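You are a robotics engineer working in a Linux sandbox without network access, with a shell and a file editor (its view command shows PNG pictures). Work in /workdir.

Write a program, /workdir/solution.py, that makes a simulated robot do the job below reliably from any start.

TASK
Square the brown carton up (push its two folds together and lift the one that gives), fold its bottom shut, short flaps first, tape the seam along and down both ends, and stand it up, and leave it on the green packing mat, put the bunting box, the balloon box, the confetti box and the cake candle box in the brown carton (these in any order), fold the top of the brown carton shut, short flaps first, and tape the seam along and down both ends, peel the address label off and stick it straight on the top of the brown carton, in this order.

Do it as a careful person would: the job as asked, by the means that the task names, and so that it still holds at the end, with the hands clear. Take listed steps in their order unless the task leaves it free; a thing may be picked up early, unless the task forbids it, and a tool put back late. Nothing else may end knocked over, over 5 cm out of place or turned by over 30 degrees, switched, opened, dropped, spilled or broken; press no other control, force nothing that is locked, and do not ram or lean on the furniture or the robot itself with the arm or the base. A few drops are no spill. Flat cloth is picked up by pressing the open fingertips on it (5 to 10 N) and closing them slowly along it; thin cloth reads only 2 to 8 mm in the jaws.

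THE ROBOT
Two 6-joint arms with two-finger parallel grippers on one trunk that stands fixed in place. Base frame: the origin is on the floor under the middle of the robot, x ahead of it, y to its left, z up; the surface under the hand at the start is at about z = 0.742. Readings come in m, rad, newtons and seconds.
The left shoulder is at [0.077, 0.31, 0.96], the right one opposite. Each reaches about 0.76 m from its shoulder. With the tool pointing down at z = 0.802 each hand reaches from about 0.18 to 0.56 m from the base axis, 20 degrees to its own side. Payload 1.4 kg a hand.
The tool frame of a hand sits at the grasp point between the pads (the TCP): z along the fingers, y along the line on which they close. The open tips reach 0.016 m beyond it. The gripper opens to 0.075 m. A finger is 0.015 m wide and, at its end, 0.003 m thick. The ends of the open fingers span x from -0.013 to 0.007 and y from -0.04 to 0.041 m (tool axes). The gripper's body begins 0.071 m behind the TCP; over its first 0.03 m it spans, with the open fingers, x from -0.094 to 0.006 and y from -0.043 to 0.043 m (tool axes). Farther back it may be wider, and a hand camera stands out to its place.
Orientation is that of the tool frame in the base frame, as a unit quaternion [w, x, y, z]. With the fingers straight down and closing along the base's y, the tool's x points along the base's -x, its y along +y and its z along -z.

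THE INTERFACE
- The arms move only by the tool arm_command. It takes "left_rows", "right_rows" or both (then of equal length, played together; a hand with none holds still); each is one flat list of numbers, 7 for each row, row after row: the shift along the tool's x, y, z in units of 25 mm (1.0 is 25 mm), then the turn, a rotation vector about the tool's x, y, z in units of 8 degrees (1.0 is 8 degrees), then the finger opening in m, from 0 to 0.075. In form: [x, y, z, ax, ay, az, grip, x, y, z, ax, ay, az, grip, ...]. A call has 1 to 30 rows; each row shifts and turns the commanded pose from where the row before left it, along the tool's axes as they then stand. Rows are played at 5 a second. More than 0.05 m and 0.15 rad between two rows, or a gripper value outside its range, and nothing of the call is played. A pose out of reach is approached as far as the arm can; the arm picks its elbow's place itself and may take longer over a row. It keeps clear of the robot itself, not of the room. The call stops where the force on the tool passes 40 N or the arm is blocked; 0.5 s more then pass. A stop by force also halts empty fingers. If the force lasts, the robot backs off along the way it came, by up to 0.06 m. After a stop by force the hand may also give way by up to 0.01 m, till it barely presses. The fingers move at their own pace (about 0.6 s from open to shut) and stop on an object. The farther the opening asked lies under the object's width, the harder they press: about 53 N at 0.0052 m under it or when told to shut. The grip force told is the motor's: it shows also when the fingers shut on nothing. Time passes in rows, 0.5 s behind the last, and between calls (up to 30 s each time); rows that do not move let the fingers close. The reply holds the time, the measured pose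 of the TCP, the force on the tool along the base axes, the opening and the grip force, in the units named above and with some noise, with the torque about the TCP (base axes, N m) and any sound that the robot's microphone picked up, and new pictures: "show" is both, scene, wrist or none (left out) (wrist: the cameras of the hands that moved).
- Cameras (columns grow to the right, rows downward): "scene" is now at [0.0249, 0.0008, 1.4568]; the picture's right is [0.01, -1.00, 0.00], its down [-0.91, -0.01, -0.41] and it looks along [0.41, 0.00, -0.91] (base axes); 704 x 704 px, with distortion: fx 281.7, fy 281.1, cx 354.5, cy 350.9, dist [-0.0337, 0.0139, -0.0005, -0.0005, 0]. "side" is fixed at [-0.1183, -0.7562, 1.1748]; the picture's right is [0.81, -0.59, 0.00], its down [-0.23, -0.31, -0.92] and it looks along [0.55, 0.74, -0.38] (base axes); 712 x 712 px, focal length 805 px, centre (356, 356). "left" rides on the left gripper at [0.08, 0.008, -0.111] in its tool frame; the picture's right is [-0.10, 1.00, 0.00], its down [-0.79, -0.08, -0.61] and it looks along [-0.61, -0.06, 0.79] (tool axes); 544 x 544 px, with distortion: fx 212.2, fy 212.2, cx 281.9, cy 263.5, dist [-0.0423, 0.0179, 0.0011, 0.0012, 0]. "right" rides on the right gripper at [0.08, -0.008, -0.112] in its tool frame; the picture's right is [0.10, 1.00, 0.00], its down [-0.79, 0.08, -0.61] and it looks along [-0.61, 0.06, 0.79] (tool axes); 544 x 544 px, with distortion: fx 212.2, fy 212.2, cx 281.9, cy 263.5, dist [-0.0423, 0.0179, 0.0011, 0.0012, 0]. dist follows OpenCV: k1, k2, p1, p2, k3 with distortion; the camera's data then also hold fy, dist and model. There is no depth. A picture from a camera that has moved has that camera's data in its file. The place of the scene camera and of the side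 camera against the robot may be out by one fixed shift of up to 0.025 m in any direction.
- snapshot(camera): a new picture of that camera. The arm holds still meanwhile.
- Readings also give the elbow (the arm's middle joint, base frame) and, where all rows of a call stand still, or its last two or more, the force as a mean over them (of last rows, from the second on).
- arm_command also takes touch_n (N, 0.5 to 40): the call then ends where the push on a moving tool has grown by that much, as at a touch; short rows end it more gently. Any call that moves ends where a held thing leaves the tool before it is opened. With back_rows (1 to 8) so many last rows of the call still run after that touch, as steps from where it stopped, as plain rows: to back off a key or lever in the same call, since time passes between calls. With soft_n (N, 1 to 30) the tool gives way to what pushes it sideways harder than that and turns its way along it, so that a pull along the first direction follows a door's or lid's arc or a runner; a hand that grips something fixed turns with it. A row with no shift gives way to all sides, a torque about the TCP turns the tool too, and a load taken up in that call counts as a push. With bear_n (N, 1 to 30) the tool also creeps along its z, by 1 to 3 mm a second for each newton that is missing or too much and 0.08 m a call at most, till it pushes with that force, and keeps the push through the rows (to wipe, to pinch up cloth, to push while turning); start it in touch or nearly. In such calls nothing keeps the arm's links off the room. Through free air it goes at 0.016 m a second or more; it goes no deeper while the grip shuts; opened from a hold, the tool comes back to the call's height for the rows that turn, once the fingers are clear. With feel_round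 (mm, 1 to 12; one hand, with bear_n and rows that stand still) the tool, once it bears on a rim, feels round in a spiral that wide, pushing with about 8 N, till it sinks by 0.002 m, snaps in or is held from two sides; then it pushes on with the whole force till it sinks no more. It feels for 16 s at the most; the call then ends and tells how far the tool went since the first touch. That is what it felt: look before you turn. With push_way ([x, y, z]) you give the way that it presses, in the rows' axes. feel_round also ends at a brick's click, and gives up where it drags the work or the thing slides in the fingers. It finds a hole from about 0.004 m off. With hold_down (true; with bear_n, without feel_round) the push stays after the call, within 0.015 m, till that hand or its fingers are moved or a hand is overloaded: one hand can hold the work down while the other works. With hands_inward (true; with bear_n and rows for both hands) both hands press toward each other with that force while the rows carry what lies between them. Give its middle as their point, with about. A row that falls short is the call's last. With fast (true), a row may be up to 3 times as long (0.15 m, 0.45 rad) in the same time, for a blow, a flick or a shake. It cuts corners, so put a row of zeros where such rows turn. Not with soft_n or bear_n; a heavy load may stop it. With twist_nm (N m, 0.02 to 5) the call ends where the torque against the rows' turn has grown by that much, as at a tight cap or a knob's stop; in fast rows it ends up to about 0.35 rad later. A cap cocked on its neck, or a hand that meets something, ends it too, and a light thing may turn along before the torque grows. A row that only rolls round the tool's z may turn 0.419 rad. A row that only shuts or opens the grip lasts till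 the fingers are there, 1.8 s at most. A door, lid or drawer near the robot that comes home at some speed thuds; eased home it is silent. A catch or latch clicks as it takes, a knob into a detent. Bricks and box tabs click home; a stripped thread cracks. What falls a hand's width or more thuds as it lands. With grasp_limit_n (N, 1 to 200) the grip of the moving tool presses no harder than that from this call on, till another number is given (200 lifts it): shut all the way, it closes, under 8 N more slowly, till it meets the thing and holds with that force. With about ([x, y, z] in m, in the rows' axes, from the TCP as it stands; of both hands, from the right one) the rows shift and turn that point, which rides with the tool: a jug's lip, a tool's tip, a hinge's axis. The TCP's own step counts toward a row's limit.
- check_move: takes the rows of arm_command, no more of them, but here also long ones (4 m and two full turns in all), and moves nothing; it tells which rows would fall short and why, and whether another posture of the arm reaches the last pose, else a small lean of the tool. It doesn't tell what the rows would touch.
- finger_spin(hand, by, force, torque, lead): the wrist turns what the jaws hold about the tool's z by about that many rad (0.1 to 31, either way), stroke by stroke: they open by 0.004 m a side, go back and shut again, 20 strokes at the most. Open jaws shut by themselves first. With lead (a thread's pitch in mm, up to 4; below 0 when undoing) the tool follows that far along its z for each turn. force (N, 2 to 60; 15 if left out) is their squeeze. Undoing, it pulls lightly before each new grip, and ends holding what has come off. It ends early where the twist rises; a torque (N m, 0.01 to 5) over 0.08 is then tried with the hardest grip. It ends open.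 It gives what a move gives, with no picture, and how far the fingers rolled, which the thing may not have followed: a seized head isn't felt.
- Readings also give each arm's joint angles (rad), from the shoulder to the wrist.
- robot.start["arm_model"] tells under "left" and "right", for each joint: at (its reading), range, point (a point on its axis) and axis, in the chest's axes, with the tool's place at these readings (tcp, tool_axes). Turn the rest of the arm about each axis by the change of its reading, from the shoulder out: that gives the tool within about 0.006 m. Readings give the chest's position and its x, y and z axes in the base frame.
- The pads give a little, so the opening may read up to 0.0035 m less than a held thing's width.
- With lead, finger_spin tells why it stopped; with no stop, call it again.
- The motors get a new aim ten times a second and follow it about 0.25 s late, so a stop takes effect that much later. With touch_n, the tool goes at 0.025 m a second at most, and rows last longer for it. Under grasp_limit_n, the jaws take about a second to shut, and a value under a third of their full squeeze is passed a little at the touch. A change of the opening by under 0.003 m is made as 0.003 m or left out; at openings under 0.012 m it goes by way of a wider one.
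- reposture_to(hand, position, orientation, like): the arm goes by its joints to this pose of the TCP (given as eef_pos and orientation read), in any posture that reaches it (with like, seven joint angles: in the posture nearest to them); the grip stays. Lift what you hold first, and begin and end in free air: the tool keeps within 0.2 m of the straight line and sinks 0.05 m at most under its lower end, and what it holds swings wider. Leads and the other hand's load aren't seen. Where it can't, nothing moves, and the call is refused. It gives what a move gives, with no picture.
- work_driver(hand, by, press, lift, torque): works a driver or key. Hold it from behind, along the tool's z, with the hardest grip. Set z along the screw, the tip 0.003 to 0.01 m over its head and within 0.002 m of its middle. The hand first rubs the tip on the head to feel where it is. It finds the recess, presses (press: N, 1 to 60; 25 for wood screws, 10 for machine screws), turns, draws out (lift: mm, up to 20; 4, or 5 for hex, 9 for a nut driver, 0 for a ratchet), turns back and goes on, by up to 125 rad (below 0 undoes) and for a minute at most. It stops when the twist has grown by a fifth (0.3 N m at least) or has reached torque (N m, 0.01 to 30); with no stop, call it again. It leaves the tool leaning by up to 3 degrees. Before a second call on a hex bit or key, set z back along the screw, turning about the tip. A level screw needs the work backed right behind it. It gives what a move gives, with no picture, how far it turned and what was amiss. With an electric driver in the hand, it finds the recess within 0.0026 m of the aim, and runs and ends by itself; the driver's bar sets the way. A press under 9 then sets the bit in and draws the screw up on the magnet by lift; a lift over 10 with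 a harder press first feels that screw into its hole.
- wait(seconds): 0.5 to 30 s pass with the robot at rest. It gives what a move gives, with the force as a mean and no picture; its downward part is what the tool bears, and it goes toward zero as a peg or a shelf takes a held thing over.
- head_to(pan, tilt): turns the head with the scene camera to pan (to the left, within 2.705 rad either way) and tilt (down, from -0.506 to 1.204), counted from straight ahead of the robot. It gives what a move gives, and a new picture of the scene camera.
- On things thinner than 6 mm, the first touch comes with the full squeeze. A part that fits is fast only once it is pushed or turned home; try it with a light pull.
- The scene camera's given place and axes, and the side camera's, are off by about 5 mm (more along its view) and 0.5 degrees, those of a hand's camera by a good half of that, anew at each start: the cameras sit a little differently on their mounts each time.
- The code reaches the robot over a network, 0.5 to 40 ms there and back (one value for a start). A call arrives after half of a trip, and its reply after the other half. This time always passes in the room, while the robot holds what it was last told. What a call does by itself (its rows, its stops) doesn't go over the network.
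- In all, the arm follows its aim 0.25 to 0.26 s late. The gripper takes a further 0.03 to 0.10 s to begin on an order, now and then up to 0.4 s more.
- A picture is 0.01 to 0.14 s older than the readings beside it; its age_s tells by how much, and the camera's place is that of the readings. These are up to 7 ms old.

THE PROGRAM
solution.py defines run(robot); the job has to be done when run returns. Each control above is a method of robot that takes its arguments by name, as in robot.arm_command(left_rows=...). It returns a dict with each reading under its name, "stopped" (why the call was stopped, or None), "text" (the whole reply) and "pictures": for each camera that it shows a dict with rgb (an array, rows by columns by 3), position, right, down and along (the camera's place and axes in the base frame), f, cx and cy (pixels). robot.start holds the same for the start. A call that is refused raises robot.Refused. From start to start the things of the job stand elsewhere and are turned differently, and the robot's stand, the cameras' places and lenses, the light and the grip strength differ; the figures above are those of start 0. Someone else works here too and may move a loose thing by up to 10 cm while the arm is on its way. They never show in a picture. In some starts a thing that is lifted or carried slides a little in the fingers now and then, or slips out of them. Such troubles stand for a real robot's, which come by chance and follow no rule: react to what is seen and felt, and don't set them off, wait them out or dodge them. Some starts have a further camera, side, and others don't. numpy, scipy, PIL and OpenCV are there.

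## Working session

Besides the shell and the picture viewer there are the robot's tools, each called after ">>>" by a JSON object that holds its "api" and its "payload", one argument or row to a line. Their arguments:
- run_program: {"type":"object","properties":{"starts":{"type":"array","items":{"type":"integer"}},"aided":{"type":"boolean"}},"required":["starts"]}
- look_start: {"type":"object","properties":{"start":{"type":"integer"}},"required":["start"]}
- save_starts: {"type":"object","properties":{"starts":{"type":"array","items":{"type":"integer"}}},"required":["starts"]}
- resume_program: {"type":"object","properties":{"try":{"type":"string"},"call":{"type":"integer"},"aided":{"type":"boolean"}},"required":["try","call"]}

Start 0 reads:
clock: 0.0
left_eef_pos: [0.2665, 0.4538, 0.9554]
left_orientation: [-0.003, -0.002, 1.0, 0.004]
left_contact_force: [0.9, 0.2, 0.4]
left_wrist_torque: [0.0, -0.01, 0.03]
left_opening: 0.075
left_finger_force: 0.1
left_joint angles: [-0.546, 0.091, 0.0, 1.831, 1.223, 1.581, -0.541]
left_elbow: [0.098, 0.323, 1.223]
right_eef_pos: [0.3468, -0.1882, 0.956]
right_orientation: [0.001, -0.002, 1.0, 0.003]
right_contact_force: [-0.5, -0.1, 0.2]
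right_wrist_torque: [-0.01, -0.02, -0.01]
right_opening: 0.075
right_finger_force: 0.1
right_joint angles: [0.325, 0.295, 0.0, 1.581, 1.262, 1.566, 0.319]
right_elbow: [0.152, -0.2689, 1.2128]
chest position: [-0.0001, 0.0001, 0.9601]
chest axes: [[1.0, -0.0004, 0.0], [0.0004, 1.0, 0.0], [0.0, 0.0, 1.0]]
head pan, tilt: [0.012, 1.154]
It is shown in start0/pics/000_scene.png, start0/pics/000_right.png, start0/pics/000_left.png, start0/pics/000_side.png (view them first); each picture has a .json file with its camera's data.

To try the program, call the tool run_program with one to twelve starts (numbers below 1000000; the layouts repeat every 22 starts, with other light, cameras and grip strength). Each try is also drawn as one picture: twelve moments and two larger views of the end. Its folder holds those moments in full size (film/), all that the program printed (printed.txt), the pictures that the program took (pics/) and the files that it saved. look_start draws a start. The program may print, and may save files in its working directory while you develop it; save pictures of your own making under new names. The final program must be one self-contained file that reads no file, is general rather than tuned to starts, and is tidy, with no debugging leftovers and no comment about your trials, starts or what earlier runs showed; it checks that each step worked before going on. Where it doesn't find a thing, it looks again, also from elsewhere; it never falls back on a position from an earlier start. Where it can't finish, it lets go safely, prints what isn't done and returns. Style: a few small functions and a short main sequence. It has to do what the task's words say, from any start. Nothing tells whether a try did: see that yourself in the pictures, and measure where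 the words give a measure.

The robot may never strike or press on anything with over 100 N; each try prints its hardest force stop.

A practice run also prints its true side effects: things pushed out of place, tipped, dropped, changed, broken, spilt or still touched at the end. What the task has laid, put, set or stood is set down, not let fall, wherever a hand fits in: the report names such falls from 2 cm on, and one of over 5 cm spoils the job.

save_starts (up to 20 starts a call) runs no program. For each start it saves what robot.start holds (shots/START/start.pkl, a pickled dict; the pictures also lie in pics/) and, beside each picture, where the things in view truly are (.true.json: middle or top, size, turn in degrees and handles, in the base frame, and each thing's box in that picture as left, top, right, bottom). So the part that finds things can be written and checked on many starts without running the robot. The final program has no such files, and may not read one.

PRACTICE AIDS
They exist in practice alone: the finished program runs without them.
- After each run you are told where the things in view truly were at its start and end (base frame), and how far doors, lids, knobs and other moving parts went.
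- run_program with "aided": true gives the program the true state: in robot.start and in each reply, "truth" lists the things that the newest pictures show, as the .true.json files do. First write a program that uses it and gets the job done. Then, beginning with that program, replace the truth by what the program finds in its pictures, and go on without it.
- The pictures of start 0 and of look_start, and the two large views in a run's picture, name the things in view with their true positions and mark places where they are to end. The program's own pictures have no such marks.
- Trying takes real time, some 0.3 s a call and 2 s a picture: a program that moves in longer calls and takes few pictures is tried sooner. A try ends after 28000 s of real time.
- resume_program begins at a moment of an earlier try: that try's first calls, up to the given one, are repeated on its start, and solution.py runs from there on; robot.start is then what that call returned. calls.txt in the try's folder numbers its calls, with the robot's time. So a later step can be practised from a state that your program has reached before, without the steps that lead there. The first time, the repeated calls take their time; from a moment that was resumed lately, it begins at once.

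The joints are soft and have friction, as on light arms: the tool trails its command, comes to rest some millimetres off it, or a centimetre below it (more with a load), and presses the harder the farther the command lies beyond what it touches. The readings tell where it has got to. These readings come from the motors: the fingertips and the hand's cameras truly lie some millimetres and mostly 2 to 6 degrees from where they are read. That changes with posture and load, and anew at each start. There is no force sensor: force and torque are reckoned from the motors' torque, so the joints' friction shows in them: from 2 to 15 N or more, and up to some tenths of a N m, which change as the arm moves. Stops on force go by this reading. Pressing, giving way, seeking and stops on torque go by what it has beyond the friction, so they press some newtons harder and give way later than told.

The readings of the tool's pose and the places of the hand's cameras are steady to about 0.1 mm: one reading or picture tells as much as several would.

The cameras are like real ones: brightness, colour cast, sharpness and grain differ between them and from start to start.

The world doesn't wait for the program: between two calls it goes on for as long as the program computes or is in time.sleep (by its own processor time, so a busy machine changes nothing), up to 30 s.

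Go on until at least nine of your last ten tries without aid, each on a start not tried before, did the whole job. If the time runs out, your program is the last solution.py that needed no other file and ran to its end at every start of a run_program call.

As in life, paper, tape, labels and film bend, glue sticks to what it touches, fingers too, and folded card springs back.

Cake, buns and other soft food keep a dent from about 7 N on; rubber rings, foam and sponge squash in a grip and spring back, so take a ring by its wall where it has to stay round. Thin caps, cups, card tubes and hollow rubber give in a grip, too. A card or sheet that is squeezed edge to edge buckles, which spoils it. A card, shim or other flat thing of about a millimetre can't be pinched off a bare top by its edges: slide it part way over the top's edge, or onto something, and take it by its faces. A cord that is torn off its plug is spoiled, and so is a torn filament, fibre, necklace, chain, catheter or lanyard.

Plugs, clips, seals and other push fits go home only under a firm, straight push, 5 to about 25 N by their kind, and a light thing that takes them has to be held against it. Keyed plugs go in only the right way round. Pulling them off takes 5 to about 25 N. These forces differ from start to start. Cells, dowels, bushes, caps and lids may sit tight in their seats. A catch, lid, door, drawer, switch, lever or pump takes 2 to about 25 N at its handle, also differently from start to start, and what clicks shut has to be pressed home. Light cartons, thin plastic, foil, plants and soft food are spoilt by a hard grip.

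```bash
cd /workdir; ls -laR . | head -50; cat start0/pics/*.json; nproc; free -g; python3 -V
```

```text
.:
total 16
drwxr-xr-x  4 agent agent 4096 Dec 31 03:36 .
drwxr-xr-x 22 root  root  4096 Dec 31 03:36 ..
drwxr-xr-x  2 agent agent 4096 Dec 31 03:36 pics
drwxr-xr-x  3 agent agent 4096 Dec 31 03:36 start0

./pics:
total 8
drwxr-xr-x 2 agent agent 4096 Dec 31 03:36 .
drwxr-xr-x 4 agent agent 4096 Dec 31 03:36 ..

./start0:
total 12
drwxr-xr-x 3 agent agent 4096 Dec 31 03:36 .
drwxr-xr-x 4 agent agent 4096 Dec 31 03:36 ..
drwxr-xr-x 2 agent agent 4096 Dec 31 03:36 pics

./start0/pics:
total 2160
drwxr-xr-x 2 agent agent   4096 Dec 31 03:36 .
drwxr-xr-x 3 agent agent   4096 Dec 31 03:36 ..
-rw-r--r-- 1 agent agent    274 Jan  1  1970 000_left.json
-rw-r--r-- 1 agent agent 343214 Jan  1  1970 000_left.png
-rw-r--r-- 1 agent agent    275 Jan  1  1970 000_right.json
-rw-r--r-- 1 agent agent 334904 Jan  1  1970 000_right.png
-rw-r--r-- 1 agent agent    276 Jan  1  1970 000_scene.json
-rw-r--r-- 1 agent agent 732096 Jan  1  1970 000_scene.png
-rw-r--r-- 1 agent agent    198 Jan  1  1970 000_side.json
-rw-r--r-- 1 agent agent 772226 Jan  1  1970 000_side.png
{"position": [0.187, 0.4599, 1.0679], "right": [0.092, 0.9958, 0.006], "down": [0.7908, -0.0766, 0.6073], "along": [0.6052, -0.0511, -0.7945], "f": 212.2, "cx": 281.9, "cy": 263.5, "fy": 212.2, "dist": [-0.0423, 0.0179, 0.0011, 0.0012, 0], "model": "radial", "age_s": 0.123}{"position": [0.2667, -0.1974, 1.0673], "right": [-0.1036, 0.9946, 0.0058], "down": [0.7845, 0.0781, 0.6152], "along": [0.6114, 0.0683, -0.7883], "f": 212.2, "cx": 281.9, "cy": 263.5, "fy": 212.2, "dist": [-0.0423, 0.0179, 0.0011, 0.0012, 0], "model": "radial", "age_s": 0.1}{"position": [0.0249, 0.0008, 1.4568], "right": [0.0112, -0.9999, 0.0], "down":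 [-0.914, -0.0102, -0.4057], "along": [0.4057, 0.0045, -0.914], "f": 281.7, "cx": 354.5, "cy": 350.9, "fy": 281.1, "dist": [-0.0337, 0.0139, -0.0005, -0.0005, 0], "model": "radial", "age_s": 0.107}{"position": [-0.1183, -0.7562, 1.1748], "right": [0.8069, -0.5906, 0.0], "down": [-0.227, -0.3101, -0.9232], "along": [0.5453, 0.745, -0.3843], "f": 805.2, "cx": 356.0, "cy": 356.0, "age_s": 0.108}2
               total        used        free      shared  buff/cache   available
Mem:               3           0           3           0           0           3
Swap:              0           0           0
Python 3.13.15
```

View /workdir/start0/pics/000_scene.png

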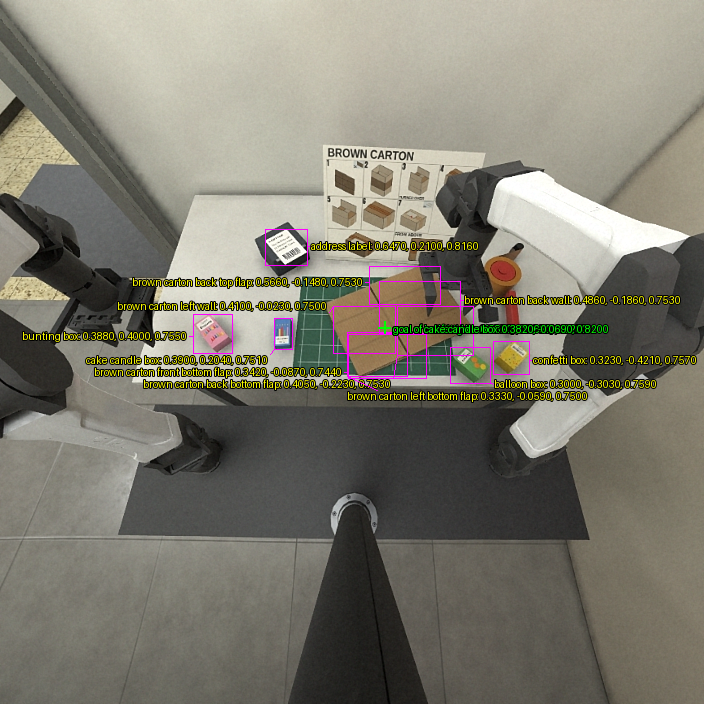

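View /workdir/start0/pics/000_side.png

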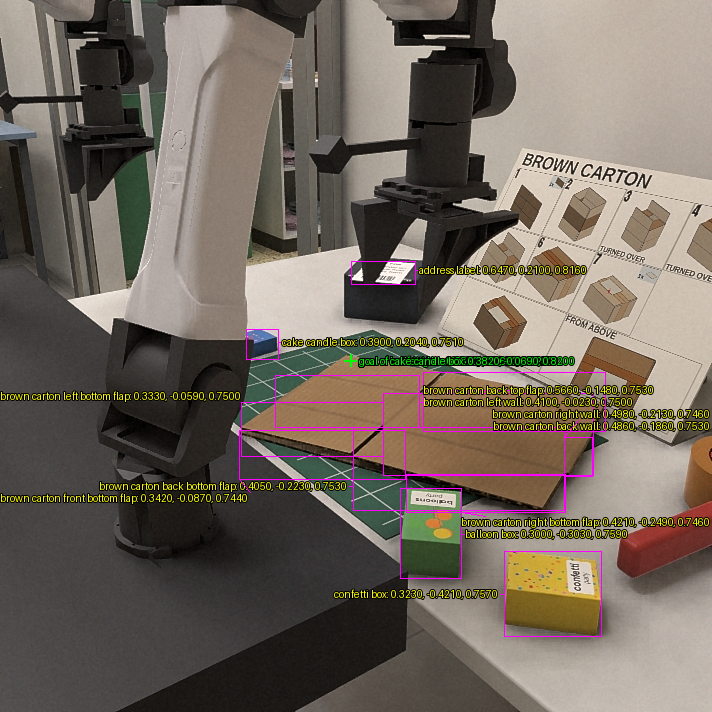

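View /workdir/start0/pics/000_left.png

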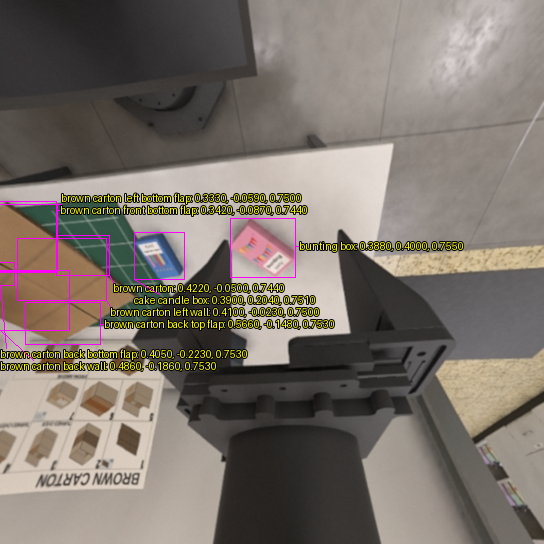

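View /workdir/start0/pics/000_right.png

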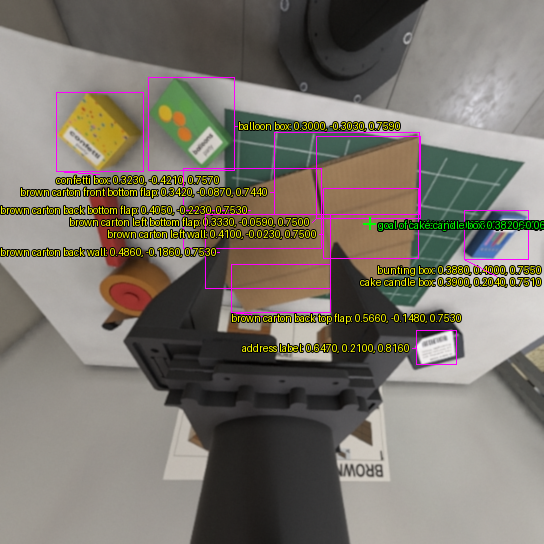

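>>> {"api": "save_starts", "payload": {
  "starts": [0,1,2,3,4,5,6,7,8,9,10,11,12,13,14,15,16,17,18,19]
}}

```text
shots/0: start.pkl, pics/000_scene.true.json, pics/000_right.true.json, pics/000_left.true.json, pics/000_side.true.json
shots/1: start.pkl, pics/000_scene.true.json, pics/000_right.true.json, pics/000_left.true.json, pics/000_side.true.json
shots/2: start.pkl, pics/000_scene.true.json, pics/000_right.true.json, pics/000_left.true.json, pics/000_side.true.json
shots/3: start.pkl, pics/000_scene.true.json, pics/000_right.true.json, pics/000_left.true.json, pics/000_side.true.json
shots/4: start.pkl, pics/000_scene.true.json, pics/000_right.true.json, pics/000_left.true.json, pics/000_side.true.json
shots/5: start.pkl, pics/000_scene.true.json, pics/000_right.true.json, pics/000_left.true.json, pics/000_side.true.json
shots/6: start.pkl, pics/000_scene.true.json, pics/000_right.true.json, pics/000_left.true.json, pics/000_side.true.json
shots/7: start.pkl, pics/000_scene.true.json, pics/000_right.true.json, pics/000_left.true.json, pics/000_side.true.json
shots/8: start.pkl, pics/000_scene.true.json, pics/000_right.true.json, pics/000_left.true.json, pics/000_side.true.json
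shots/9: start.pkl, pics/000_scene.true.json, pics/000_right.true.json, pics/000_left.true.json, pics/000_side.true.json
shots/10: start.pkl, pics/000_scene.true.json, pics/000_right.true.json, pics/000_left.true.json, pics/000_side.true.json
shots/11: start.pkl, pics/000_scene.true.json, pics/000_right.true.json, pics/000_left.true.json, pics/000_side.true.json
shots/12: start.pkl, pics/000_scene.true.json, pics/000_right.true.json, pics/000_left.true.json, pics/000_side.true.json
shots/13: start.pkl, pics/000_scene.true.json, pics/000_right.true.json, pics/000_left.true.json, pics/000_side.true.json
shots/14: start.pkl, pics/000_scene.true.json, pics/000_right.true.json, pics/000_left.true.json, pics/000_side.true.json
shots/15: start.pkl, pics/000_scene.true.json, pics/000_right.true.json, pics/000_left.true.json, pics/000_side.true.json
shots/16: start.pkl, pics/000_scene.true.json, pics/000_right.true.json, pics/000_left.true.json, pics/000_side.true.json
shots/17: start.pkl, pics/000_scene.true.json, pics/000_right.true.json, pics/000_left.true.json, pics/000_side.true.json
shots/18: start.pkl, pics/000_scene.true.json, pics/000_right.true.json, pics/000_left.true.json, pics/000_side.true.json
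shots/19: start.pkl, pics/000_scene.true.json, pics/000_right.true.json, pics/000_left.true.json, pics/000_side.true.json
```

```bash
cd /workdir; ls -la shots/0 shots/0/pics; python3 - <<'E'
import json,pickle
for c in ['scene','right','left','side']:
    d=json.load(open(f'shots/0/pics/000_{c}.true.json'))
    print(c, type(d))
    for x in d if isinstance(d,list) else d.items():
        print('  ',x)
s=pickle.load(open('shots/0/start.pkl','rb'))
for k,v in s.items():
    if k!='pictures': print(k,':',v)
print(s['pictures'].keys())
print({k:(v if k!='rgb' else v.shape) for k,v in s['pictures']['scene'].items()})
E
```

```text
shots/0:
total 4692
drwxr-xr-x  3 agent agent    4096 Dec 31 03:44 .
drwxr-xr-x 22 agent agent    4096 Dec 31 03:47 ..
drwxr-xr-x  2 agent agent    4096 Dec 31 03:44 pics
-rw-r--r--  1 agent agent 4788805 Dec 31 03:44 start.pkl

shots/0/pics:
total 2204
drwxr-xr-x 2 agent agent   4096 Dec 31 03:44 .
drwxr-xr-x 3 agent agent   4096 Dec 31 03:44 ..
-rw-r--r-- 1 agent agent    274 Jan  1  1970 000_left.json
-rw-r--r-- 1 agent agent 336627 Jan  1  1970 000_left.png
-rw-r--r-- 1 agent agent   3045 Jan  1  1970 000_left.true.json
-rw-r--r-- 1 agent agent    275 Jan  1  1970 000_right.json
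-rw-r--r-- 1 agent agent 325808 Jan  1  1970 000_right.png
-rw-r--r-- 1 agent agent   3111 Jan  1  1970 000_right.true.json
-rw-r--r-- 1 agent agent    276 Jan  1  1970 000_scene.json
-rw-r--r-- 1 agent agent 754925 Jan  1  1970 000_scene.png
-rw-r--r-- 1 agent agent   3114 Jan  1  1970 000_scene.true.json
-rw-r--r-- 1 agent agent    198 Jan  1  1970 000_side.json
-rw-r--r-- 1 agent agent 788886 Jan  1  1970 000_side.png
-rw-r--r-- 1 agent agent   3143 Jan  1  1970 000_side.true.json
scene <class 'dict'>
   ('time_s', 0.0)
   ('things', [{'name': 'brown carton', 'centre': [0.422, -0.05, 0.744], 'size': [0.21, 0.101, 0.004], 'yaw': -65.0, 'tilt': 0, 'foot_top_z': [0.742, 0.745]}, {'name': 'green packing mat', 'top': [0.435, -0.05, 0.742], 'size': [0.44, 0.32], 'yaw': -90.0}, {'name': 'bunting box', 'centre': [0.388, 0.4, 0.755], 'size': [0.052, 0.1, 0.03], 'yaw': 133.0, 'tilt': 0, 'foot_top_z': [0.74, 0.77], 'box': [193, 314, 232, 353]}, {'name': 'brown carton inside', 'top': [0.382, -0.069, 0.82], 'size': [0.198, 0.138], 'yaw': -65.0}, {'name': 'balloon box', 'centre': [0.3, -0.303, 0.759], 'size': [0.05, 0.08, 0.036], 'yaw': 137.0, 'tilt': 1, 'foot_top_z': [0.74, 0.778], 'box': [450, 347, 490, 383]}, {'name': 'confetti box', 'centre': [0.323, -0.421, 0.757], 'size': [0.05, 0.07, 0.035], 'yaw': 43.0, 'tilt': 0, 'foot_top_z': [0.74, 0.775], 'box': [493, 341, 529, 374]}, {'name': 'cake candle box', 'centre': [0.39, 0.204, 0.751], 'size': [0.045, 0.085, 0.022], 'yaw': -85.0, 'tilt': 0, 'foot_top_z': [0.74, 0.762], 'box': [274, 318, 292, 349]}, {'name': 'address label', 'centre': [0.647, 0.21, 0.816], 'size': [0.076, 0.114, 0.0], 'yaw': -52.0, 'tilt': 0, 'foot_top_z': [0.815, 0.816], 'box': [265, 229, 307, 265]}, {'name': 'brown carton back bottom flap', 'centre': [0.405, -0.223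, 0.753], 'handles': [[0.392, -0.267, 0.753]], 'moves': 'turns', 'axis': [0.42, -0.91, 0.0], 'pivot': [0.44, -0.207, 0.753], 'now': 0.0, 'shut_open': [90.0, 0.0], 'box': [397, 306, 473, 355]}, {'name': 'brown carton right bottom flap', 'centre': [0.421, -0.249, 0.746], 'handles': [[0.384, -0.24, 0.746]], 'moves': 'turns', 'axis': [-0.42, 0.91, -0.03], 'pivot': [0.456, -0.233, 0.746], 'now': -0.0, 'shut_open': [90.0, 0.0]}, {'name': 'brown carton front bottom flap', 'centre': [0.342, -0.087, 0.744], 'handles': [[0.301, -0.069, 0.744]], 'moves': 'turns', 'axis': [-0.42, 0.91, 0.0], 'pivot': [0.376, -0.071, 0.744], 'now': 0.0, 'shut_open': [90.0, 0.0], 'box': [348, 334, 426, 378]}, {'name': 'brown carton left bottom flap', 'centre': [0.333, -0.059, 0.75], 'handles': [[0.316, -0.093, 0.751]], 'moves': 'turns', 'axis': [0.42, -0.91, 0.03], 'pivot': [0.367, -0.042, 0.75], 'now': 0.0, 'shut_open': [90.0, 0.0], 'box': [347, 332, 407, 376]}, {'name': 'brown carton back wall', 'centre': [0.486, -0.186, 0.753], 'moves': 'turns', 'axis': [-0.91, -0.42, 0.0], 'pivot': [0.53, -0.281, 0.751], 'now': 178.0, 'shut_open': [90.0, 0.0], 'box': [379, 281, 460, 333]}, {'name': 'brown carton right wall', 'centre': [0.498, -0.213, 0.746], 'moves': 'turns', 'axis': [-0.91, -0.42, 0.0], 'pivot': [0.467, -0.145, 0.745], 'now': 2.0, 'shut_open': [90.0, 0.0]}, {'name': 'brown carton left wall', 'centre': [0.41, -0.023, 0.75], 'moves': 'turns', 'axis': [-0.91, -0.42, 0.0], 'pivot': [0.441, -0.091, 0.751], 'now': 2.0, 'shut_open': [90.0, 0.0], 'box': [333, 306, 395, 353]}, {'name': 'brown carton back top flap', 'centre': [0.566, -0.148, 0.753], 'handles': [[0.593, -0.136, 0.753]], 'moves': 'turns', 'axis': [-0.42, 0.91, 0.0], 'pivot': [0.532, -0.164, 0.753], 'now': 0.0, 'shut_open': [90.0, 0.0], 'box':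 [369, 266, 440, 304]}])
right <class 'dict'>
   ('time_s', 0.0)
   ('things', [{'name': 'brown carton', 'centre': [0.422, -0.05, 0.744], 'size': [0.21, 0.101, 0.004], 'yaw': -65.0, 'tilt': 0, 'foot_top_z': [0.742, 0.745]}, {'name': 'green packing mat', 'top': [0.435, -0.05, 0.742], 'size': [0.44, 0.32], 'yaw': -90.0}, {'name': 'bunting box', 'centre': [0.388, 0.4, 0.755], 'size': [0.052, 0.1, 0.03], 'yaw': 133.0, 'tilt': 0, 'foot_top_z': [0.74, 0.77], 'box': [561, 232, 568, 270]}, {'name': 'brown carton inside', 'top': [0.382, -0.069, 0.82], 'size': [0.198, 0.138], 'yaw': -65.0}, {'name': 'balloon box', 'centre': [0.3, -0.303, 0.759], 'size': [0.05, 0.08, 0.036], 'yaw': 137.0, 'tilt': 1, 'foot_top_z': [0.74, 0.778], 'box': [148, 77, 234, 170]}, {'name': 'confetti box', 'centre': [0.323, -0.421, 0.757], 'size': [0.05, 0.07, 0.035], 'yaw': 43.0, 'tilt': 0, 'foot_top_z': [0.74, 0.775], 'box': [56, 92, 143, 171]}, {'name': 'cake candle box', 'centre': [0.39, 0.204, 0.751], 'size': [0.045, 0.085, 0.022], 'yaw': -85.0, 'tilt': 0, 'foot_top_z': [0.74, 0.762], 'box': [464, 210, 528, 259]}, {'name': 'address label', 'centre': [0.647, 0.21, 0.816], 'size': [0.076, 0.114, 0.0], 'yaw': -52.0, 'tilt': 0, 'foot_top_z': [0.815, 0.816], 'box': [416, 330, 456, 364]}, {'name': 'brown carton back bottom flap', 'centre': [0.405, -0.223, 0.753], 'handles': [[0.392, -0.267, 0.753]], 'moves': 'turns', 'axis': [0.42, -0.91, 0.0], 'pivot': [0.44, -0.207, 0.753], 'now': 0.0, 'shut_open': [90.0, 0.0], 'box': [183, 168, 321, 248]}, {'name': 'brown carton right bottom flap', 'centre': [0.421, -0.249, 0.746], 'handles': [[0.384, -0.24, 0.746]], 'moves': 'turns', 'axis': [-0.42, 0.91, -0.03], 'pivot': [0.456, -0.233, 0.746], 'now': -0.0, 'shut_open': [90.0, 0.0]}, {'name': 'brown carton front bottom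 flap', 'centre': [0.342, -0.087, 0.744], 'handles': [[0.301, -0.069, 0.744]], 'moves': 'turns', 'axis': [-0.42, 0.91, 0.0], 'pivot': [0.376, -0.071, 0.744], 'now': 0.0, 'shut_open': [90.0, 0.0], 'box': [274, 132, 419, 214]}, {'name': 'brown carton left bottom flap', 'centre': [0.333, -0.059, 0.75], 'handles': [[0.316, -0.093, 0.751]], 'moves': 'turns', 'axis': [0.42, -0.91, 0.03], 'pivot': [0.367, -0.042, 0.75], 'now': 0.0, 'shut_open': [90.0, 0.0], 'box': [316, 136, 420, 218]}, {'name': 'brown carton back wall', 'centre': [0.486, -0.186, 0.753], 'moves': 'turns', 'axis': [-0.91, -0.42, 0.0], 'pivot': [0.53, -0.281, 0.751], 'now': 178.0, 'shut_open': [90.0, 0.0], 'box': [205, 214, 330, 288]}, {'name': 'brown carton right wall', 'centre': [0.498, -0.213, 0.746], 'moves': 'turns', 'axis': [-0.91, -0.42, 0.0], 'pivot': [0.467, -0.145, 0.745], 'now': 2.0, 'shut_open': [90.0, 0.0]}, {'name': 'brown carton left wall', 'centre': [0.41, -0.023, 0.75], 'moves': 'turns', 'axis': [-0.91, -0.42, 0.0], 'pivot': [0.441, -0.091, 0.751], 'now': 2.0, 'shut_open': [90.0, 0.0], 'box': [323, 188, 418, 258]}, {'name': 'brown carton back top flap', 'centre': [0.566, -0.148, 0.753], 'handles': [[0.593, -0.136, 0.753]], 'moves': 'turns', 'axis': [-0.42, 0.91, 0.0], 'pivot': [0.532, -0.164, 0.753], 'now': 0.0, 'shut_open': [90.0, 0.0], 'box': [231, 264, 330, 312]}])
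left <class 'dict'>
   ('time_s', 0.0)
   ('things', [{'name': 'brown carton', 'centre': [0.422, -0.05, 0.744], 'size': [0.21, 0.101, 0.004], 'yaw': -65.0, 'tilt': 0, 'foot_top_z': [0.742, 0.745], 'box': [56, 235, 109, 275]}, {'name': 'green packing mat', 'top': [0.435, -0.05, 0.742], 'size': [0.44, 0.32], 'yaw': -90.0}, {'name': 'bunting box', 'centre': [0.388, 0.4, 0.755], 'size': [0.052, 0.1, 0.03], 'yaw': 133.0, 'tilt': 0, 'foot_top_z': [0.74, 0.77], 'box': [230, 218, 295, 277]}, {'name': 'brown carton inside', 'top': [0.382, -0.069, 0.82], 'size': [0.198, 0.138], 'yaw': -65.0}, {'name': 'balloon box', 'centre': [0.3, -0.303, 0.759], 'size': [0.05, 0.08, 0.036], 'yaw': 137.0, 'tilt': 1, 'foot_top_z': [0.74, 0.778]}, {'name': 'confetti box', 'centre': [0.323, -0.421, 0.757], 'size': [0.05, 0.07, 0.035], 'yaw': 43.0, 'tilt': 0, 'foot_top_z': [0.74, 0.775]}, {'name': 'cake candle box', 'centre': [0.39, 0.204, 0.751], 'size': [0.045, 0.085, 0.022], 'yaw': -85.0, 'tilt': 0, 'foot_top_z': [0.74, 0.762], 'box': [134, 232, 184, 279]}, {'name': 'address label', 'centre': [0.647, 0.21, 0.816], 'size': [0.076, 0.114, 0.0], 'yaw': -52.0, 'tilt': 0, 'foot_top_z': [0.815, 0.816]}, {'name': 'brown carton back bottom flap', 'centre': [0.405, -0.223, 0.753], 'handles': [[0.392, -0.267, 0.753]], 'moves': 'turns', 'axis': [0.42, -0.91, 0.0], 'pivot': [0.44, -0.207, 0.753], 'now': 0.0, 'shut_open': [90.0, 0.0], 'box': [-1, 262, 14, 285]}, {'name': 'brown carton right bottom flap', 'centre': [0.421, -0.249, 0.746], 'handles': [[0.384, -0.24, 0.746]], 'moves': 'turns', 'axis': [-0.42, 0.91, -0.03], 'pivot': [0.456, -0.233, 0.746], 'now': -0.0, 'shut_open': [90.0, 0.0]}, {'name': 'brown carton front bottom flap', 'centre': [0.342, -0.087, 0.744], 'handles': [[0.301, -0.069, 0.744]], 'moves':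 'turns', 'axis': [-0.42, 0.91, 0.0], 'pivot': [0.376, -0.071, 0.744], 'now': 0.0, 'shut_open': [90.0, 0.0], 'box': [-1, 201, 56, 271]}, {'name': 'brown carton left bottom flap', 'centre': [0.333, -0.059, 0.75], 'handles': [[0.316, -0.093, 0.751]], 'moves': 'turns', 'axis': [0.42, -0.91, 0.03], 'pivot': [0.367, -0.042, 0.75], 'now': 0.0, 'shut_open': [90.0, 0.0], 'box': [-1, 204, 57, 272]}, {'name': 'brown carton back wall', 'centre': [0.486, -0.186, 0.753], 'moves': 'turns', 'axis': [-0.91, -0.42, 0.0], 'pivot': [0.53, -0.281, 0.751], 'now': 178.0, 'shut_open': [90.0, 0.0], 'box': [-2, 270, 69, 330]}, {'name': 'brown carton right wall', 'centre': [0.498, -0.213, 0.746], 'moves': 'turns', 'axis': [-0.91, -0.42, 0.0], 'pivot': [0.467, -0.145, 0.745], 'now': 2.0, 'shut_open': [90.0, 0.0]}, {'name': 'brown carton left wall', 'centre': [0.41, -0.023, 0.75], 'moves': 'turns', 'axis': [-0.91, -0.42, 0.0], 'pivot': [0.441, -0.091, 0.751], 'now': 2.0, 'shut_open': [90.0, 0.0], 'box': [17, 238, 106, 300]}, {'name': 'brown carton back top flap', 'centre': [0.566, -0.148, 0.753], 'handles': [[0.593, -0.136, 0.753]], 'moves': 'turns', 'axis': [-0.42, 0.91, 0.0], 'pivot': [0.532, -0.164, 0.753], 'now': 0.0, 'shut_open': [90.0, 0.0], 'box': [25, 302, 100, 344]}])
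side <class 'dict'>
   ('time_s', 0.0)
   ('things', [{'name': 'brown carton', 'centre': [0.422, -0.05, 0.744], 'size': [0.21, 0.101, 0.004], 'yaw': -65.0, 'tilt': 0, 'foot_top_z': [0.742, 0.745]}, {'name': 'green packing mat', 'top': [0.435, -0.05, 0.742], 'size': [0.44, 0.32], 'yaw': -90.0}, {'name': 'bunting box', 'centre': [0.388, 0.4, 0.755], 'size': [0.052, 0.1, 0.03], 'yaw': 133.0, 'tilt': 0, 'foot_top_z': [0.74, 0.77]}, {'name': 'brown carton inside', 'top': [0.382, -0.069, 0.82], 'size': [0.198, 0.138], 'yaw': -65.0}, {'name': 'balloon box', 'centre': [0.3, -0.303, 0.759], 'size': [0.05, 0.08, 0.036], 'yaw': 137.0, 'tilt': 1, 'foot_top_z': [0.74, 0.778], 'box': [400, 488, 461, 578]}, {'name': 'confetti box', 'centre': [0.323, -0.421, 0.757], 'size': [0.05, 0.07, 0.035], 'yaw': 43.0, 'tilt': 0, 'foot_top_z': [0.74, 0.775], 'box': [504, 551, 601, 636]}, {'name': 'cake candle box', 'centre': [0.39, 0.204, 0.751], 'size': [0.045, 0.085, 0.022], 'yaw': -85.0, 'tilt': 0, 'foot_top_z': [0.74, 0.762], 'box': [246, 329, 278, 359]}, {'name': 'address label', 'centre': [0.647, 0.21, 0.816], 'size': [0.076, 0.114, 0.0], 'yaw': -52.0, 'tilt': 0, 'foot_top_z': [0.815, 0.816], 'box': [351, 261, 415, 284]}, {'name': 'brown carton back bottom flap', 'centre': [0.405, -0.223, 0.753], 'handles': [[0.392, -0.267, 0.753]], 'moves': 'turns', 'axis': [0.42, -0.91, 0.0], 'pivot': [0.44, -0.207, 0.753], 'now': 0.0, 'shut_open': [90.0, 0.0], 'box': [353, 427, 564, 510]}, {'name': 'brown carton right bottom flap', 'centre': [0.421, -0.249, 0.746], 'handles': [[0.384, -0.24, 0.746]], 'moves': 'turns', 'axis': [-0.42, 0.91, -0.03], 'pivot': [0.456, -0.233, 0.746], 'now': -0.0, 'shut_open': [90.0, 0.0], 'box': [406, 474, 565, 512]}, {'name': 'brown carton front bottom flap', 'centre': [0.342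, -0.087, 0.744], 'handles': [[0.301, -0.069, 0.744]], 'moves': 'turns', 'axis': [-0.42, 0.91, 0.0], 'pivot': [0.376, -0.071, 0.744], 'now': 0.0, 'shut_open': [90.0, 0.0], 'box': [239, 430, 405, 479]}, {'name': 'brown carton left bottom flap', 'centre': [0.333, -0.059, 0.75], 'handles': [[0.316, -0.093, 0.751]], 'moves': 'turns', 'axis': [0.42, -0.91, 0.03], 'pivot': [0.367, -0.042, 0.75], 'now': 0.0, 'shut_open': [90.0, 0.0], 'box': [241, 402, 383, 456]}, {'name': 'brown carton back wall', 'centre': [0.486, -0.186, 0.753], 'moves': 'turns', 'axis': [-0.91, -0.42, 0.0], 'pivot': [0.53, -0.281, 0.751], 'now': 178.0, 'shut_open': [90.0, 0.0], 'box': [383, 393, 593, 475]}, {'name': 'brown carton right wall', 'centre': [0.498, -0.213, 0.746], 'moves': 'turns', 'axis': [-0.91, -0.42, 0.0], 'pivot': [0.467, -0.145, 0.745], 'now': 2.0, 'shut_open': [90.0, 0.0], 'box': [564, 437, 592, 476]}, {'name': 'brown carton left wall', 'centre': [0.41, -0.023, 0.75], 'moves': 'turns', 'axis': [-0.91, -0.42, 0.0], 'pivot': [0.441, -0.091, 0.751], 'now': 2.0, 'shut_open': [90.0, 0.0], 'box': [275, 375, 419, 427]}, {'name': 'brown carton back top flap', 'centre': [0.566, -0.148, 0.753], 'handles': [[0.593, -0.136, 0.753]], 'moves': 'turns', 'axis': [-0.42, 0.91, 0.0], 'pivot': [0.532, -0.164, 0.753], 'now': 0.0, 'shut_open': [90.0, 0.0], 'box': [423, 372, 605, 431]}])
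stopped : None
text : clock: 0.0
left_eef_pos: [0.2665, 0.4538, 0.9554]
left_orientation: [-0.003, -0.002, 1.0, 0.004]
left_contact_force: [0.9, 0.2, 0.4]
left_wrist_torque: [0.0, -0.01, 0.03]
left_opening: 0.075
left_finger_force: 0.1
left_joint angles: [-0.546, 0.091, 0.0, 1.831, 1.223, 1.581, -0.541]
left_elbow: [0.098, 0.323, 1.223]
right_eef_pos: [0.3468, -0.1882, 0.956]
right_orientation: [0.001, -0.002, 1.0, 0.003]
right_contact_force: [-0.5, -0.1, 0.2]
right_wrist_torque: [-0.01, -0.02, -0.01]
right_opening: 0.075
right_finger_force: 0.1
right_joint angles: [0.325, 0.295, 0.0, 1.581, 1.262, 1.566, 0.319]
right_elbow: [0.152, -0.2689, 1.2128]
chest position: [-0.0001, 0.0001, 0.9601]
chest axes: [[1.0, -0.0004, 0.0], [0.0004, 1.0, 0.0], [0.0, 0.0, 1.0]]
head pan, tilt: [0.012, 1.154]
clock : 0.0
left_eef_pos : [0.2665, 0.4538, 0.9554]
left_orientation : [-0.003, -0.002, 1.0, 0.004]
left_contact_force : [0.9, 0.2, 0.4]
left_wrist_torque : [0.0, -0.01, 0.03]
left_opening : 0.075
left_finger_force : 0.1
left_joint angles : [-0.546, 0.091, 0.0, 1.831, 1.223, 1.581, -0.541]
left_elbow : [0.098, 0.323, 1.223]
right_eef_pos : [0.3468, -0.1882, 0.956]
right_orientation : [0.001, -0.002, 1.0, 0.003]
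right_contact_force : [-0.5, -0.1, 0.2]
right_wrist_torque : [-0.01, -0.02, -0.01]
right_opening : 0.075
right_finger_force : 0.1
right_joint angles : [0.325, 0.295, 0.0, 1.581, 1.262, 1.566, 0.319]
right_elbow : [0.152, -0.2689, 1.2128]
chest position : [-0.0001, 0.0001, 0.9601]
chest axes : [[1.0, -0.0004, 0.0], [0.0004, 1.0, 0.0], [0.0, 0.0, 1.0]]
head pan, tilt : [0.012, 1.154]
arm_model : {'left': {'at': [-0.54576, 0.09006, 0.0, 1.82998, 1.22313, 1.58092, -0.54158], 'range': [[-2.58309, 3.01942], [-1.53589, 2.05949], [0.0, 0.0], [0.03491, 3.05433], [-1.53589, 1.53589], [0.03491, 3.10669], [-2.05949, 2.05949]], 'point': [[0.06, 0.3, -0.0409], [0.0771, 0.3104, 0.0], [0.0771, 0.3104, 0.0], [0.0974, 0.3227, 0.2629], [0.3117, 0.4528, 0.2355], [0.3454, 0.4733, 0.1614], [0.3114, 0.4531, 0.1262]], 'axis': [[0.0, 0.0, -1.0], [-0.5191, 0.8547, 0.0], [0.0, 0.0, 0.0], [-0.5191, 0.8547, 0.0], [-0.5191, 0.8547, 0.0], [0.8547, 0.5191, -0.0017], [0.0066, -0.0077, 0.9999]], 'slides': [False, False, False, False, False, False, False], 'tcp': [0.2665, 0.4539, -0.0045], 'tool_axes': [[-1.0, -0.0042, 0.0066], [-0.0041, 1.0, 0.0078], [-0.0066, 0.0077, -0.9999]]}, 'right': {'at': [0.32376, 0.29496, 0.0, 1.58057, 1.2617, 1.56486, 0.3194], 'range': [[-2.58309, 3.01942], [-1.53589, 2.05949], [0.0, 0.0], [0.03491, 3.05433], [-1.53589, 1.53589], [0.03491, 3.10669], [-2.05949, 2.05949]], 'point': [[0.06, -0.3, -0.0409], [0.079, -0.2936, 0.0], [0.079, -0.2936, 0.0], [0.1517, -0.2692, 0.2526], [0.3903, -0.1891, 0.2363], [0.4281, -0.1765, 0.1625], [0.3907, -0.1888, 0.127]], 'axis': [[0.0, 0.0, 1.0], [-0.3182, 0.948, 0.0], [0.0, 0.0, 0.0], [-0.3182, 0.948, 0.0], [-0.3182, 0.948, 0.0], [-0.948, -0.3182, -0.0044], [0.0023, 0.0071, -1.0]], 'slides': [False, False, False, False, False, False, False], 'tcp':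 [0.347, -0.188, -0.0041], 'tool_axes': [[-1.0, -0.0044, -0.0023], [-0.0044, 1.0, 0.0071], [0.0023, 0.0071, -1.0]]}}
dict_keys(['scene', 'right', 'left', 'side'])
{'position': array([2.4900e-02, 8.0000e-04, 1.4568e+00]), 'right': array([ 0.0112, -0.9999,  0.    ]), 'down': array([-0.914 , -0.0102, -0.4057]), 'along': array([ 0.4057,  0.0045, -0.914 ]), 'f': 281.7, 'cx': 354.5, 'cy': 350.9, 'fy': 281.1, 'dist': array([-0.0337,  0.0139, -0.0005, -0.0005,  0.    ]), 'model': 'radial', 'age_s': 0.107, 'rgb': (704, 704, 3)}
```

>>> {"api": "save_starts", "payload": {
  "starts": [20,21,22,23,24,25]
}}

```text
shots/20: start.pkl, pics/000_scene.true.json, pics/000_right.true.json, pics/000_left.true.json, pics/000_side.true.json
shots/21: start.pkl, pics/000_scene.true.json, pics/000_right.true.json, pics/000_left.true.json, pics/000_side.true.json
shots/22: start.pkl, pics/000_scene.true.json, pics/000_right.true.json, pics/000_left.true.json, pics/000_side.true.json
shots/23: start.pkl, pics/000_scene.true.json, pics/000_right.true.json, pics/000_left.true.json, pics/000_side.true.json
shots/24: start.pkl, pics/000_scene.true.json, pics/000_right.true.json, pics/000_left.true.json, pics/000_side.true.json
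shots/25: start.pkl, pics/000_scene.true.json, pics/000_right.true.json, pics/000_left.true.json, pics/000_side.true.json
```

```bash
cd /workdir; mkdir -p v; cat > tools_montage.py <<'E'
import sys
from PIL import Image, ImageDraw
def montage(ims, cols, out, labels=None):
    w=max(i.width for i in ims); h=max(i.height for i in ims)
    rows=(len(ims)+cols-1)//cols
    M=Image.new('RGB',(w*cols,h*rows))
    for k,i in enumerate(ims):
        M.paste(i,((k%cols)*w,(k//cols)*h))
        if labels: ImageDraw.Draw(M).text(((k%cols)*w+3,(k//cols)*h+3),str(labels[k]),fill=(255,0,0))
    M.save(out)
E
python3 - <<'E'
import sys; sys.path.insert(0,'.')
from tools_montage import *
import pickle
ims=[Image.open(f'shots/{i}/pics/000_scene.png').crop((100,110,620,450)) for i in range(24)]
montage(ims[:12],3,'v/m1.png',list(range(12)))
montage(ims[12:],3,'v/m2.png',list(range(12,24)))
for i in range(26):
    s=pickle.load(open(f'shots/{i}/start.pkl','rb'))
    print(i,list(s['pictures']),s['left_eef_pos'],s['right_eef_pos'],s['chest position'],s['head pan, tilt'],s['pictures']['scene']['position'],s['pictures']['scene']['f'],s['pictures']['scene']['rgb'].shape,s['pictures']['left']['rgb'].shape,s['pictures']['left']['f'])
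E
```

```text
0 ['scene', 'right', 'left', 'side'] [0.2665, 0.4538, 0.9554] [0.3468, -0.1882, 0.956] [-0.0001, 0.0001, 0.9601] [0.012, 1.154] [2.4900e-02 8.0000e-04 1.4568e+00] 281.7 (704, 704, 3) (544, 544, 3) 212.2
1 ['scene', 'right', 'left', 'side'] [0.3266, 0.2237, 0.9556] [0.3156, -0.1135, 0.9557] [-0.0001, -0.0, 0.9599] [0.028, 0.909] [0.0466 0.0026 1.4769] 300.1 (704, 704, 3) (544, 544, 3) 212.2
2 ['scene', 'right', 'left', 'side'] [0.3058, 0.1345, 0.9562] [0.2565, -0.0923, 1.0212] [-0.0001, -0.0001, 0.96] [-0.175, 1.045] [ 0.0337 -0.0142  1.4649] 297.5 (704, 704, 3) (544, 544, 3) 212.2
3 ['scene', 'right', 'left', 'side'] [0.3048, 0.2518, 0.9816] [0.2941, -0.4063, 0.9554] [0.0001, -0.0001, 0.9599] [0.04, 1.047] [0.0349 0.0033 1.4648] 314.6 (704, 704, 3) (544, 544, 3) 212.2
4 ['scene', 'right', 'left', 'side'] [0.2889, 0.2692, 0.9806] [0.2694, -0.0486, 0.9809] [0.0001, 0.0, 0.9601] [0.068, 0.934] [0.0444 0.0062 1.4746] 282.7 (704, 704, 3) (544, 544, 3) 212.2
5 ['scene', 'right', 'left', 'side'] [0.339, 0.2022, 0.9559] [0.2665, -0.0654, 0.9871] [0.0001, -0.0001, 0.9601] [-0.033, 1.042] [ 0.0353 -0.0027  1.4652] 352.9 (704, 704, 3) (544, 544, 3) 212.2
6 ['scene', 'right', 'left', 'side'] [0.2706, 0.4475, 1.0] [0.3429, -0.1954, 0.9558] [-0.0001, 0.0001, 0.96] [-0.115, 1.061] [ 0.0332 -0.0092  1.4638] 298.3 (704, 704, 3) (544, 544, 3) 212.2
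7 ['scene', 'right', 'left', 'side'] [0.2871, 0.2722, 0.9554] [0.2706, -0.0341, 0.992] [0.0001, -0.0001, 0.96] [0.086, 1.059] [0.0336 0.0068 1.4639] 283.2 (704, 704, 3) (544, 544, 3) 212.2
8 ['scene', 'right', 'left', 'side'] [0.3492, 0.2707, 0.956] [0.2892, -0.4147, 0.955] [0.0002, 0.0001, 0.9599] [0.016, 0.949] [4.3400e-02 1.3000e-03 1.4733e+00] 329.6 (704, 704, 3) (544, 544, 3) 212.2
9 ['scene', 'right', 'left', 'side'] [0.3306, 0.5207, 0.9554] [0.2599, -0.4698, 0.9559] [0.0001, -0.0001, 0.96] [-0.141, 0.833] [ 0.0514 -0.0139  1.4842] 308.3 (704, 704, 3) (544, 544, 3) 212.2
10 ['scene', 'right', 'left', 'side'] [0.2537, 0.4731, 0.9909] [0.3122, -0.1176, 0.9561] [-0.0, 0.0, 0.9601] [-0.106, 1.004] [ 0.0383 -0.0091  1.4685] 273.7 (704, 704, 3) (544, 544, 3) 212.2
11 ['scene', 'right', 'left', 'side'] [0.2145, 0.509, 1.0003] [0.2731, -0.029, 0.9556] [0.0001, 0.0001, 0.96] [0.021, 0.997] [0.0394 0.0017 1.469 ] 357.3 (704, 704, 3) (544, 544, 3) 212.2
12 ['scene', 'right', 'left', 'side'] [0.1958, 0.5212, 1.0197] [0.2744, 0.0084, 0.9558] [-0.0001, 0.0, 0.96] [0.18, 1.016] [0.0364 0.015  1.4674] 308.3 (704, 704, 3) (544, 544, 3) 212.2
13 ['scene', 'right', 'left', 'side'] [0.3311, 0.2149, 0.9775] [0.2727, -0.029, 0.9561] [-0.0, -0.0001, 0.9601] [0.016, 1.042] [3.5300e-02 1.2000e-03 1.4652e+00] 354.1 (704, 704, 3) (544, 544, 3) 212.2
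14 ['scene', 'right', 'left', 'side'] [0.2251, 0.5024, 0.9568] [0.2704, -0.0391, 0.9559] [-0.0001, 0.0, 0.96] [0.045, 0.951] [0.0431 0.004  1.4729] 362.5 (704, 704, 3) (544, 544, 3) 212.2
15 ['scene', 'right', 'left', 'side'] [0.2966, 0.2615, 1.0067] [0.2679, -0.0568, 0.9556] [0.0001, 0.0001, 0.9601] [0.075, 0.988] [0.0399 0.0065 1.4698] 288.8 (704, 704, 3) (544, 544, 3) 212.2
16 ['scene', 'right', 'left', 'side'] [0.2834, 0.4328, 0.9545] [0.3279, -0.2195, 0.9935] [-0.0002, -0.0, 0.9599] [-0.103, 0.979] [ 0.0405 -0.009   1.4706] 345.8 (704, 704, 3) (544, 544, 3) 212.2
17 ['scene', 'right', 'left', 'side'] [0.3323, 0.2635, 1.0289] [0.2733, -0.001, 0.9563] [-0.0, -0.0, 0.96] [0.14, 1.025] [0.0362 0.0116 1.4667] 371.9 (704, 704, 3) (544, 544, 3) 212.2
18 ['scene', 'right', 'left', 'side'] [0.3053, 0.1374, 1.0052] [0.357, -0.1699, 0.9558] [-0.0001, 0.0001, 0.9601] [-0.019, 1.063] [ 0.0335 -0.0015  1.4636] 352.4 (704, 704, 3) (544, 544, 3) 212.2
19 ['scene', 'right', 'left', 'side'] [0.3155, 0.11, 0.9562] [0.306, -0.1337, 1.0048] [-0.0, 0.0001, 0.9599] [-0.138, 1.08] [ 0.0312 -0.0107  1.4622] 362.1 (704, 704, 3) (544, 544, 3) 212.2
20 ['scene', 'right', 'left', 'side'] [0.2408, 0.4884, 0.9756] [0.3182, -0.1021, 0.956] [0.0, -0.0001, 0.9599] [-0.021, 0.909] [ 0.0466 -0.002   1.4768] 311.3 (704, 704, 3) (544, 544, 3) 212.2
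21 ['scene', 'right', 'left', 'side'] [0.2158, 0.5091, 0.9819] [0.2691, -0.0467, 0.956] [-0.0, -0.0001, 0.96] [-0.009, 0.934] [ 4.4600e-02 -8.0000e-04  1.4746e+00] 308.7 (704, 704, 3) (544, 544, 3) 212.2
22 ['scene', 'right', 'left', 'side'] [0.3107, 0.122, 0.9561] [0.3139, -0.1143, 0.9562] [-0.0001, 0.0002, 0.96] [-0.038, 1.033] [ 0.036  -0.0031  1.4659] 322.5 (704, 704, 3) (544, 544, 3) 212.2
23 ['scene', 'right', 'left', 'side'] [0.2429, 0.4821, 0.99] [0.314, -0.1128, 0.9562] [-0.0001, 0.0, 0.96] [0.049, 0.927] [0.045  0.0044 1.4752] 337.2 (704, 704, 3) (544, 544, 3) 212.2
24 ['scene', 'right', 'left', 'side'] [0.3082, 0.132, 0.9557] [0.2553, -0.096, 1.0097] [-0.0, 0.0001, 0.9601] [-0.201, 0.948] [ 0.0416 -0.0178  1.4732] 284.2 (704, 704, 3) (544, 544, 3) 212.2
25 ['scene', 'right', 'left', 'side'] [0.3109, 0.2459, 0.9947] [0.3231, -0.0807, 0.9563] [-0.0, 0.0001, 0.9599] [0.061, 1.065] [0.0332 0.0048 1.4634] 334.6 (704, 704, 3) (544, 544, 3) 212.2
```

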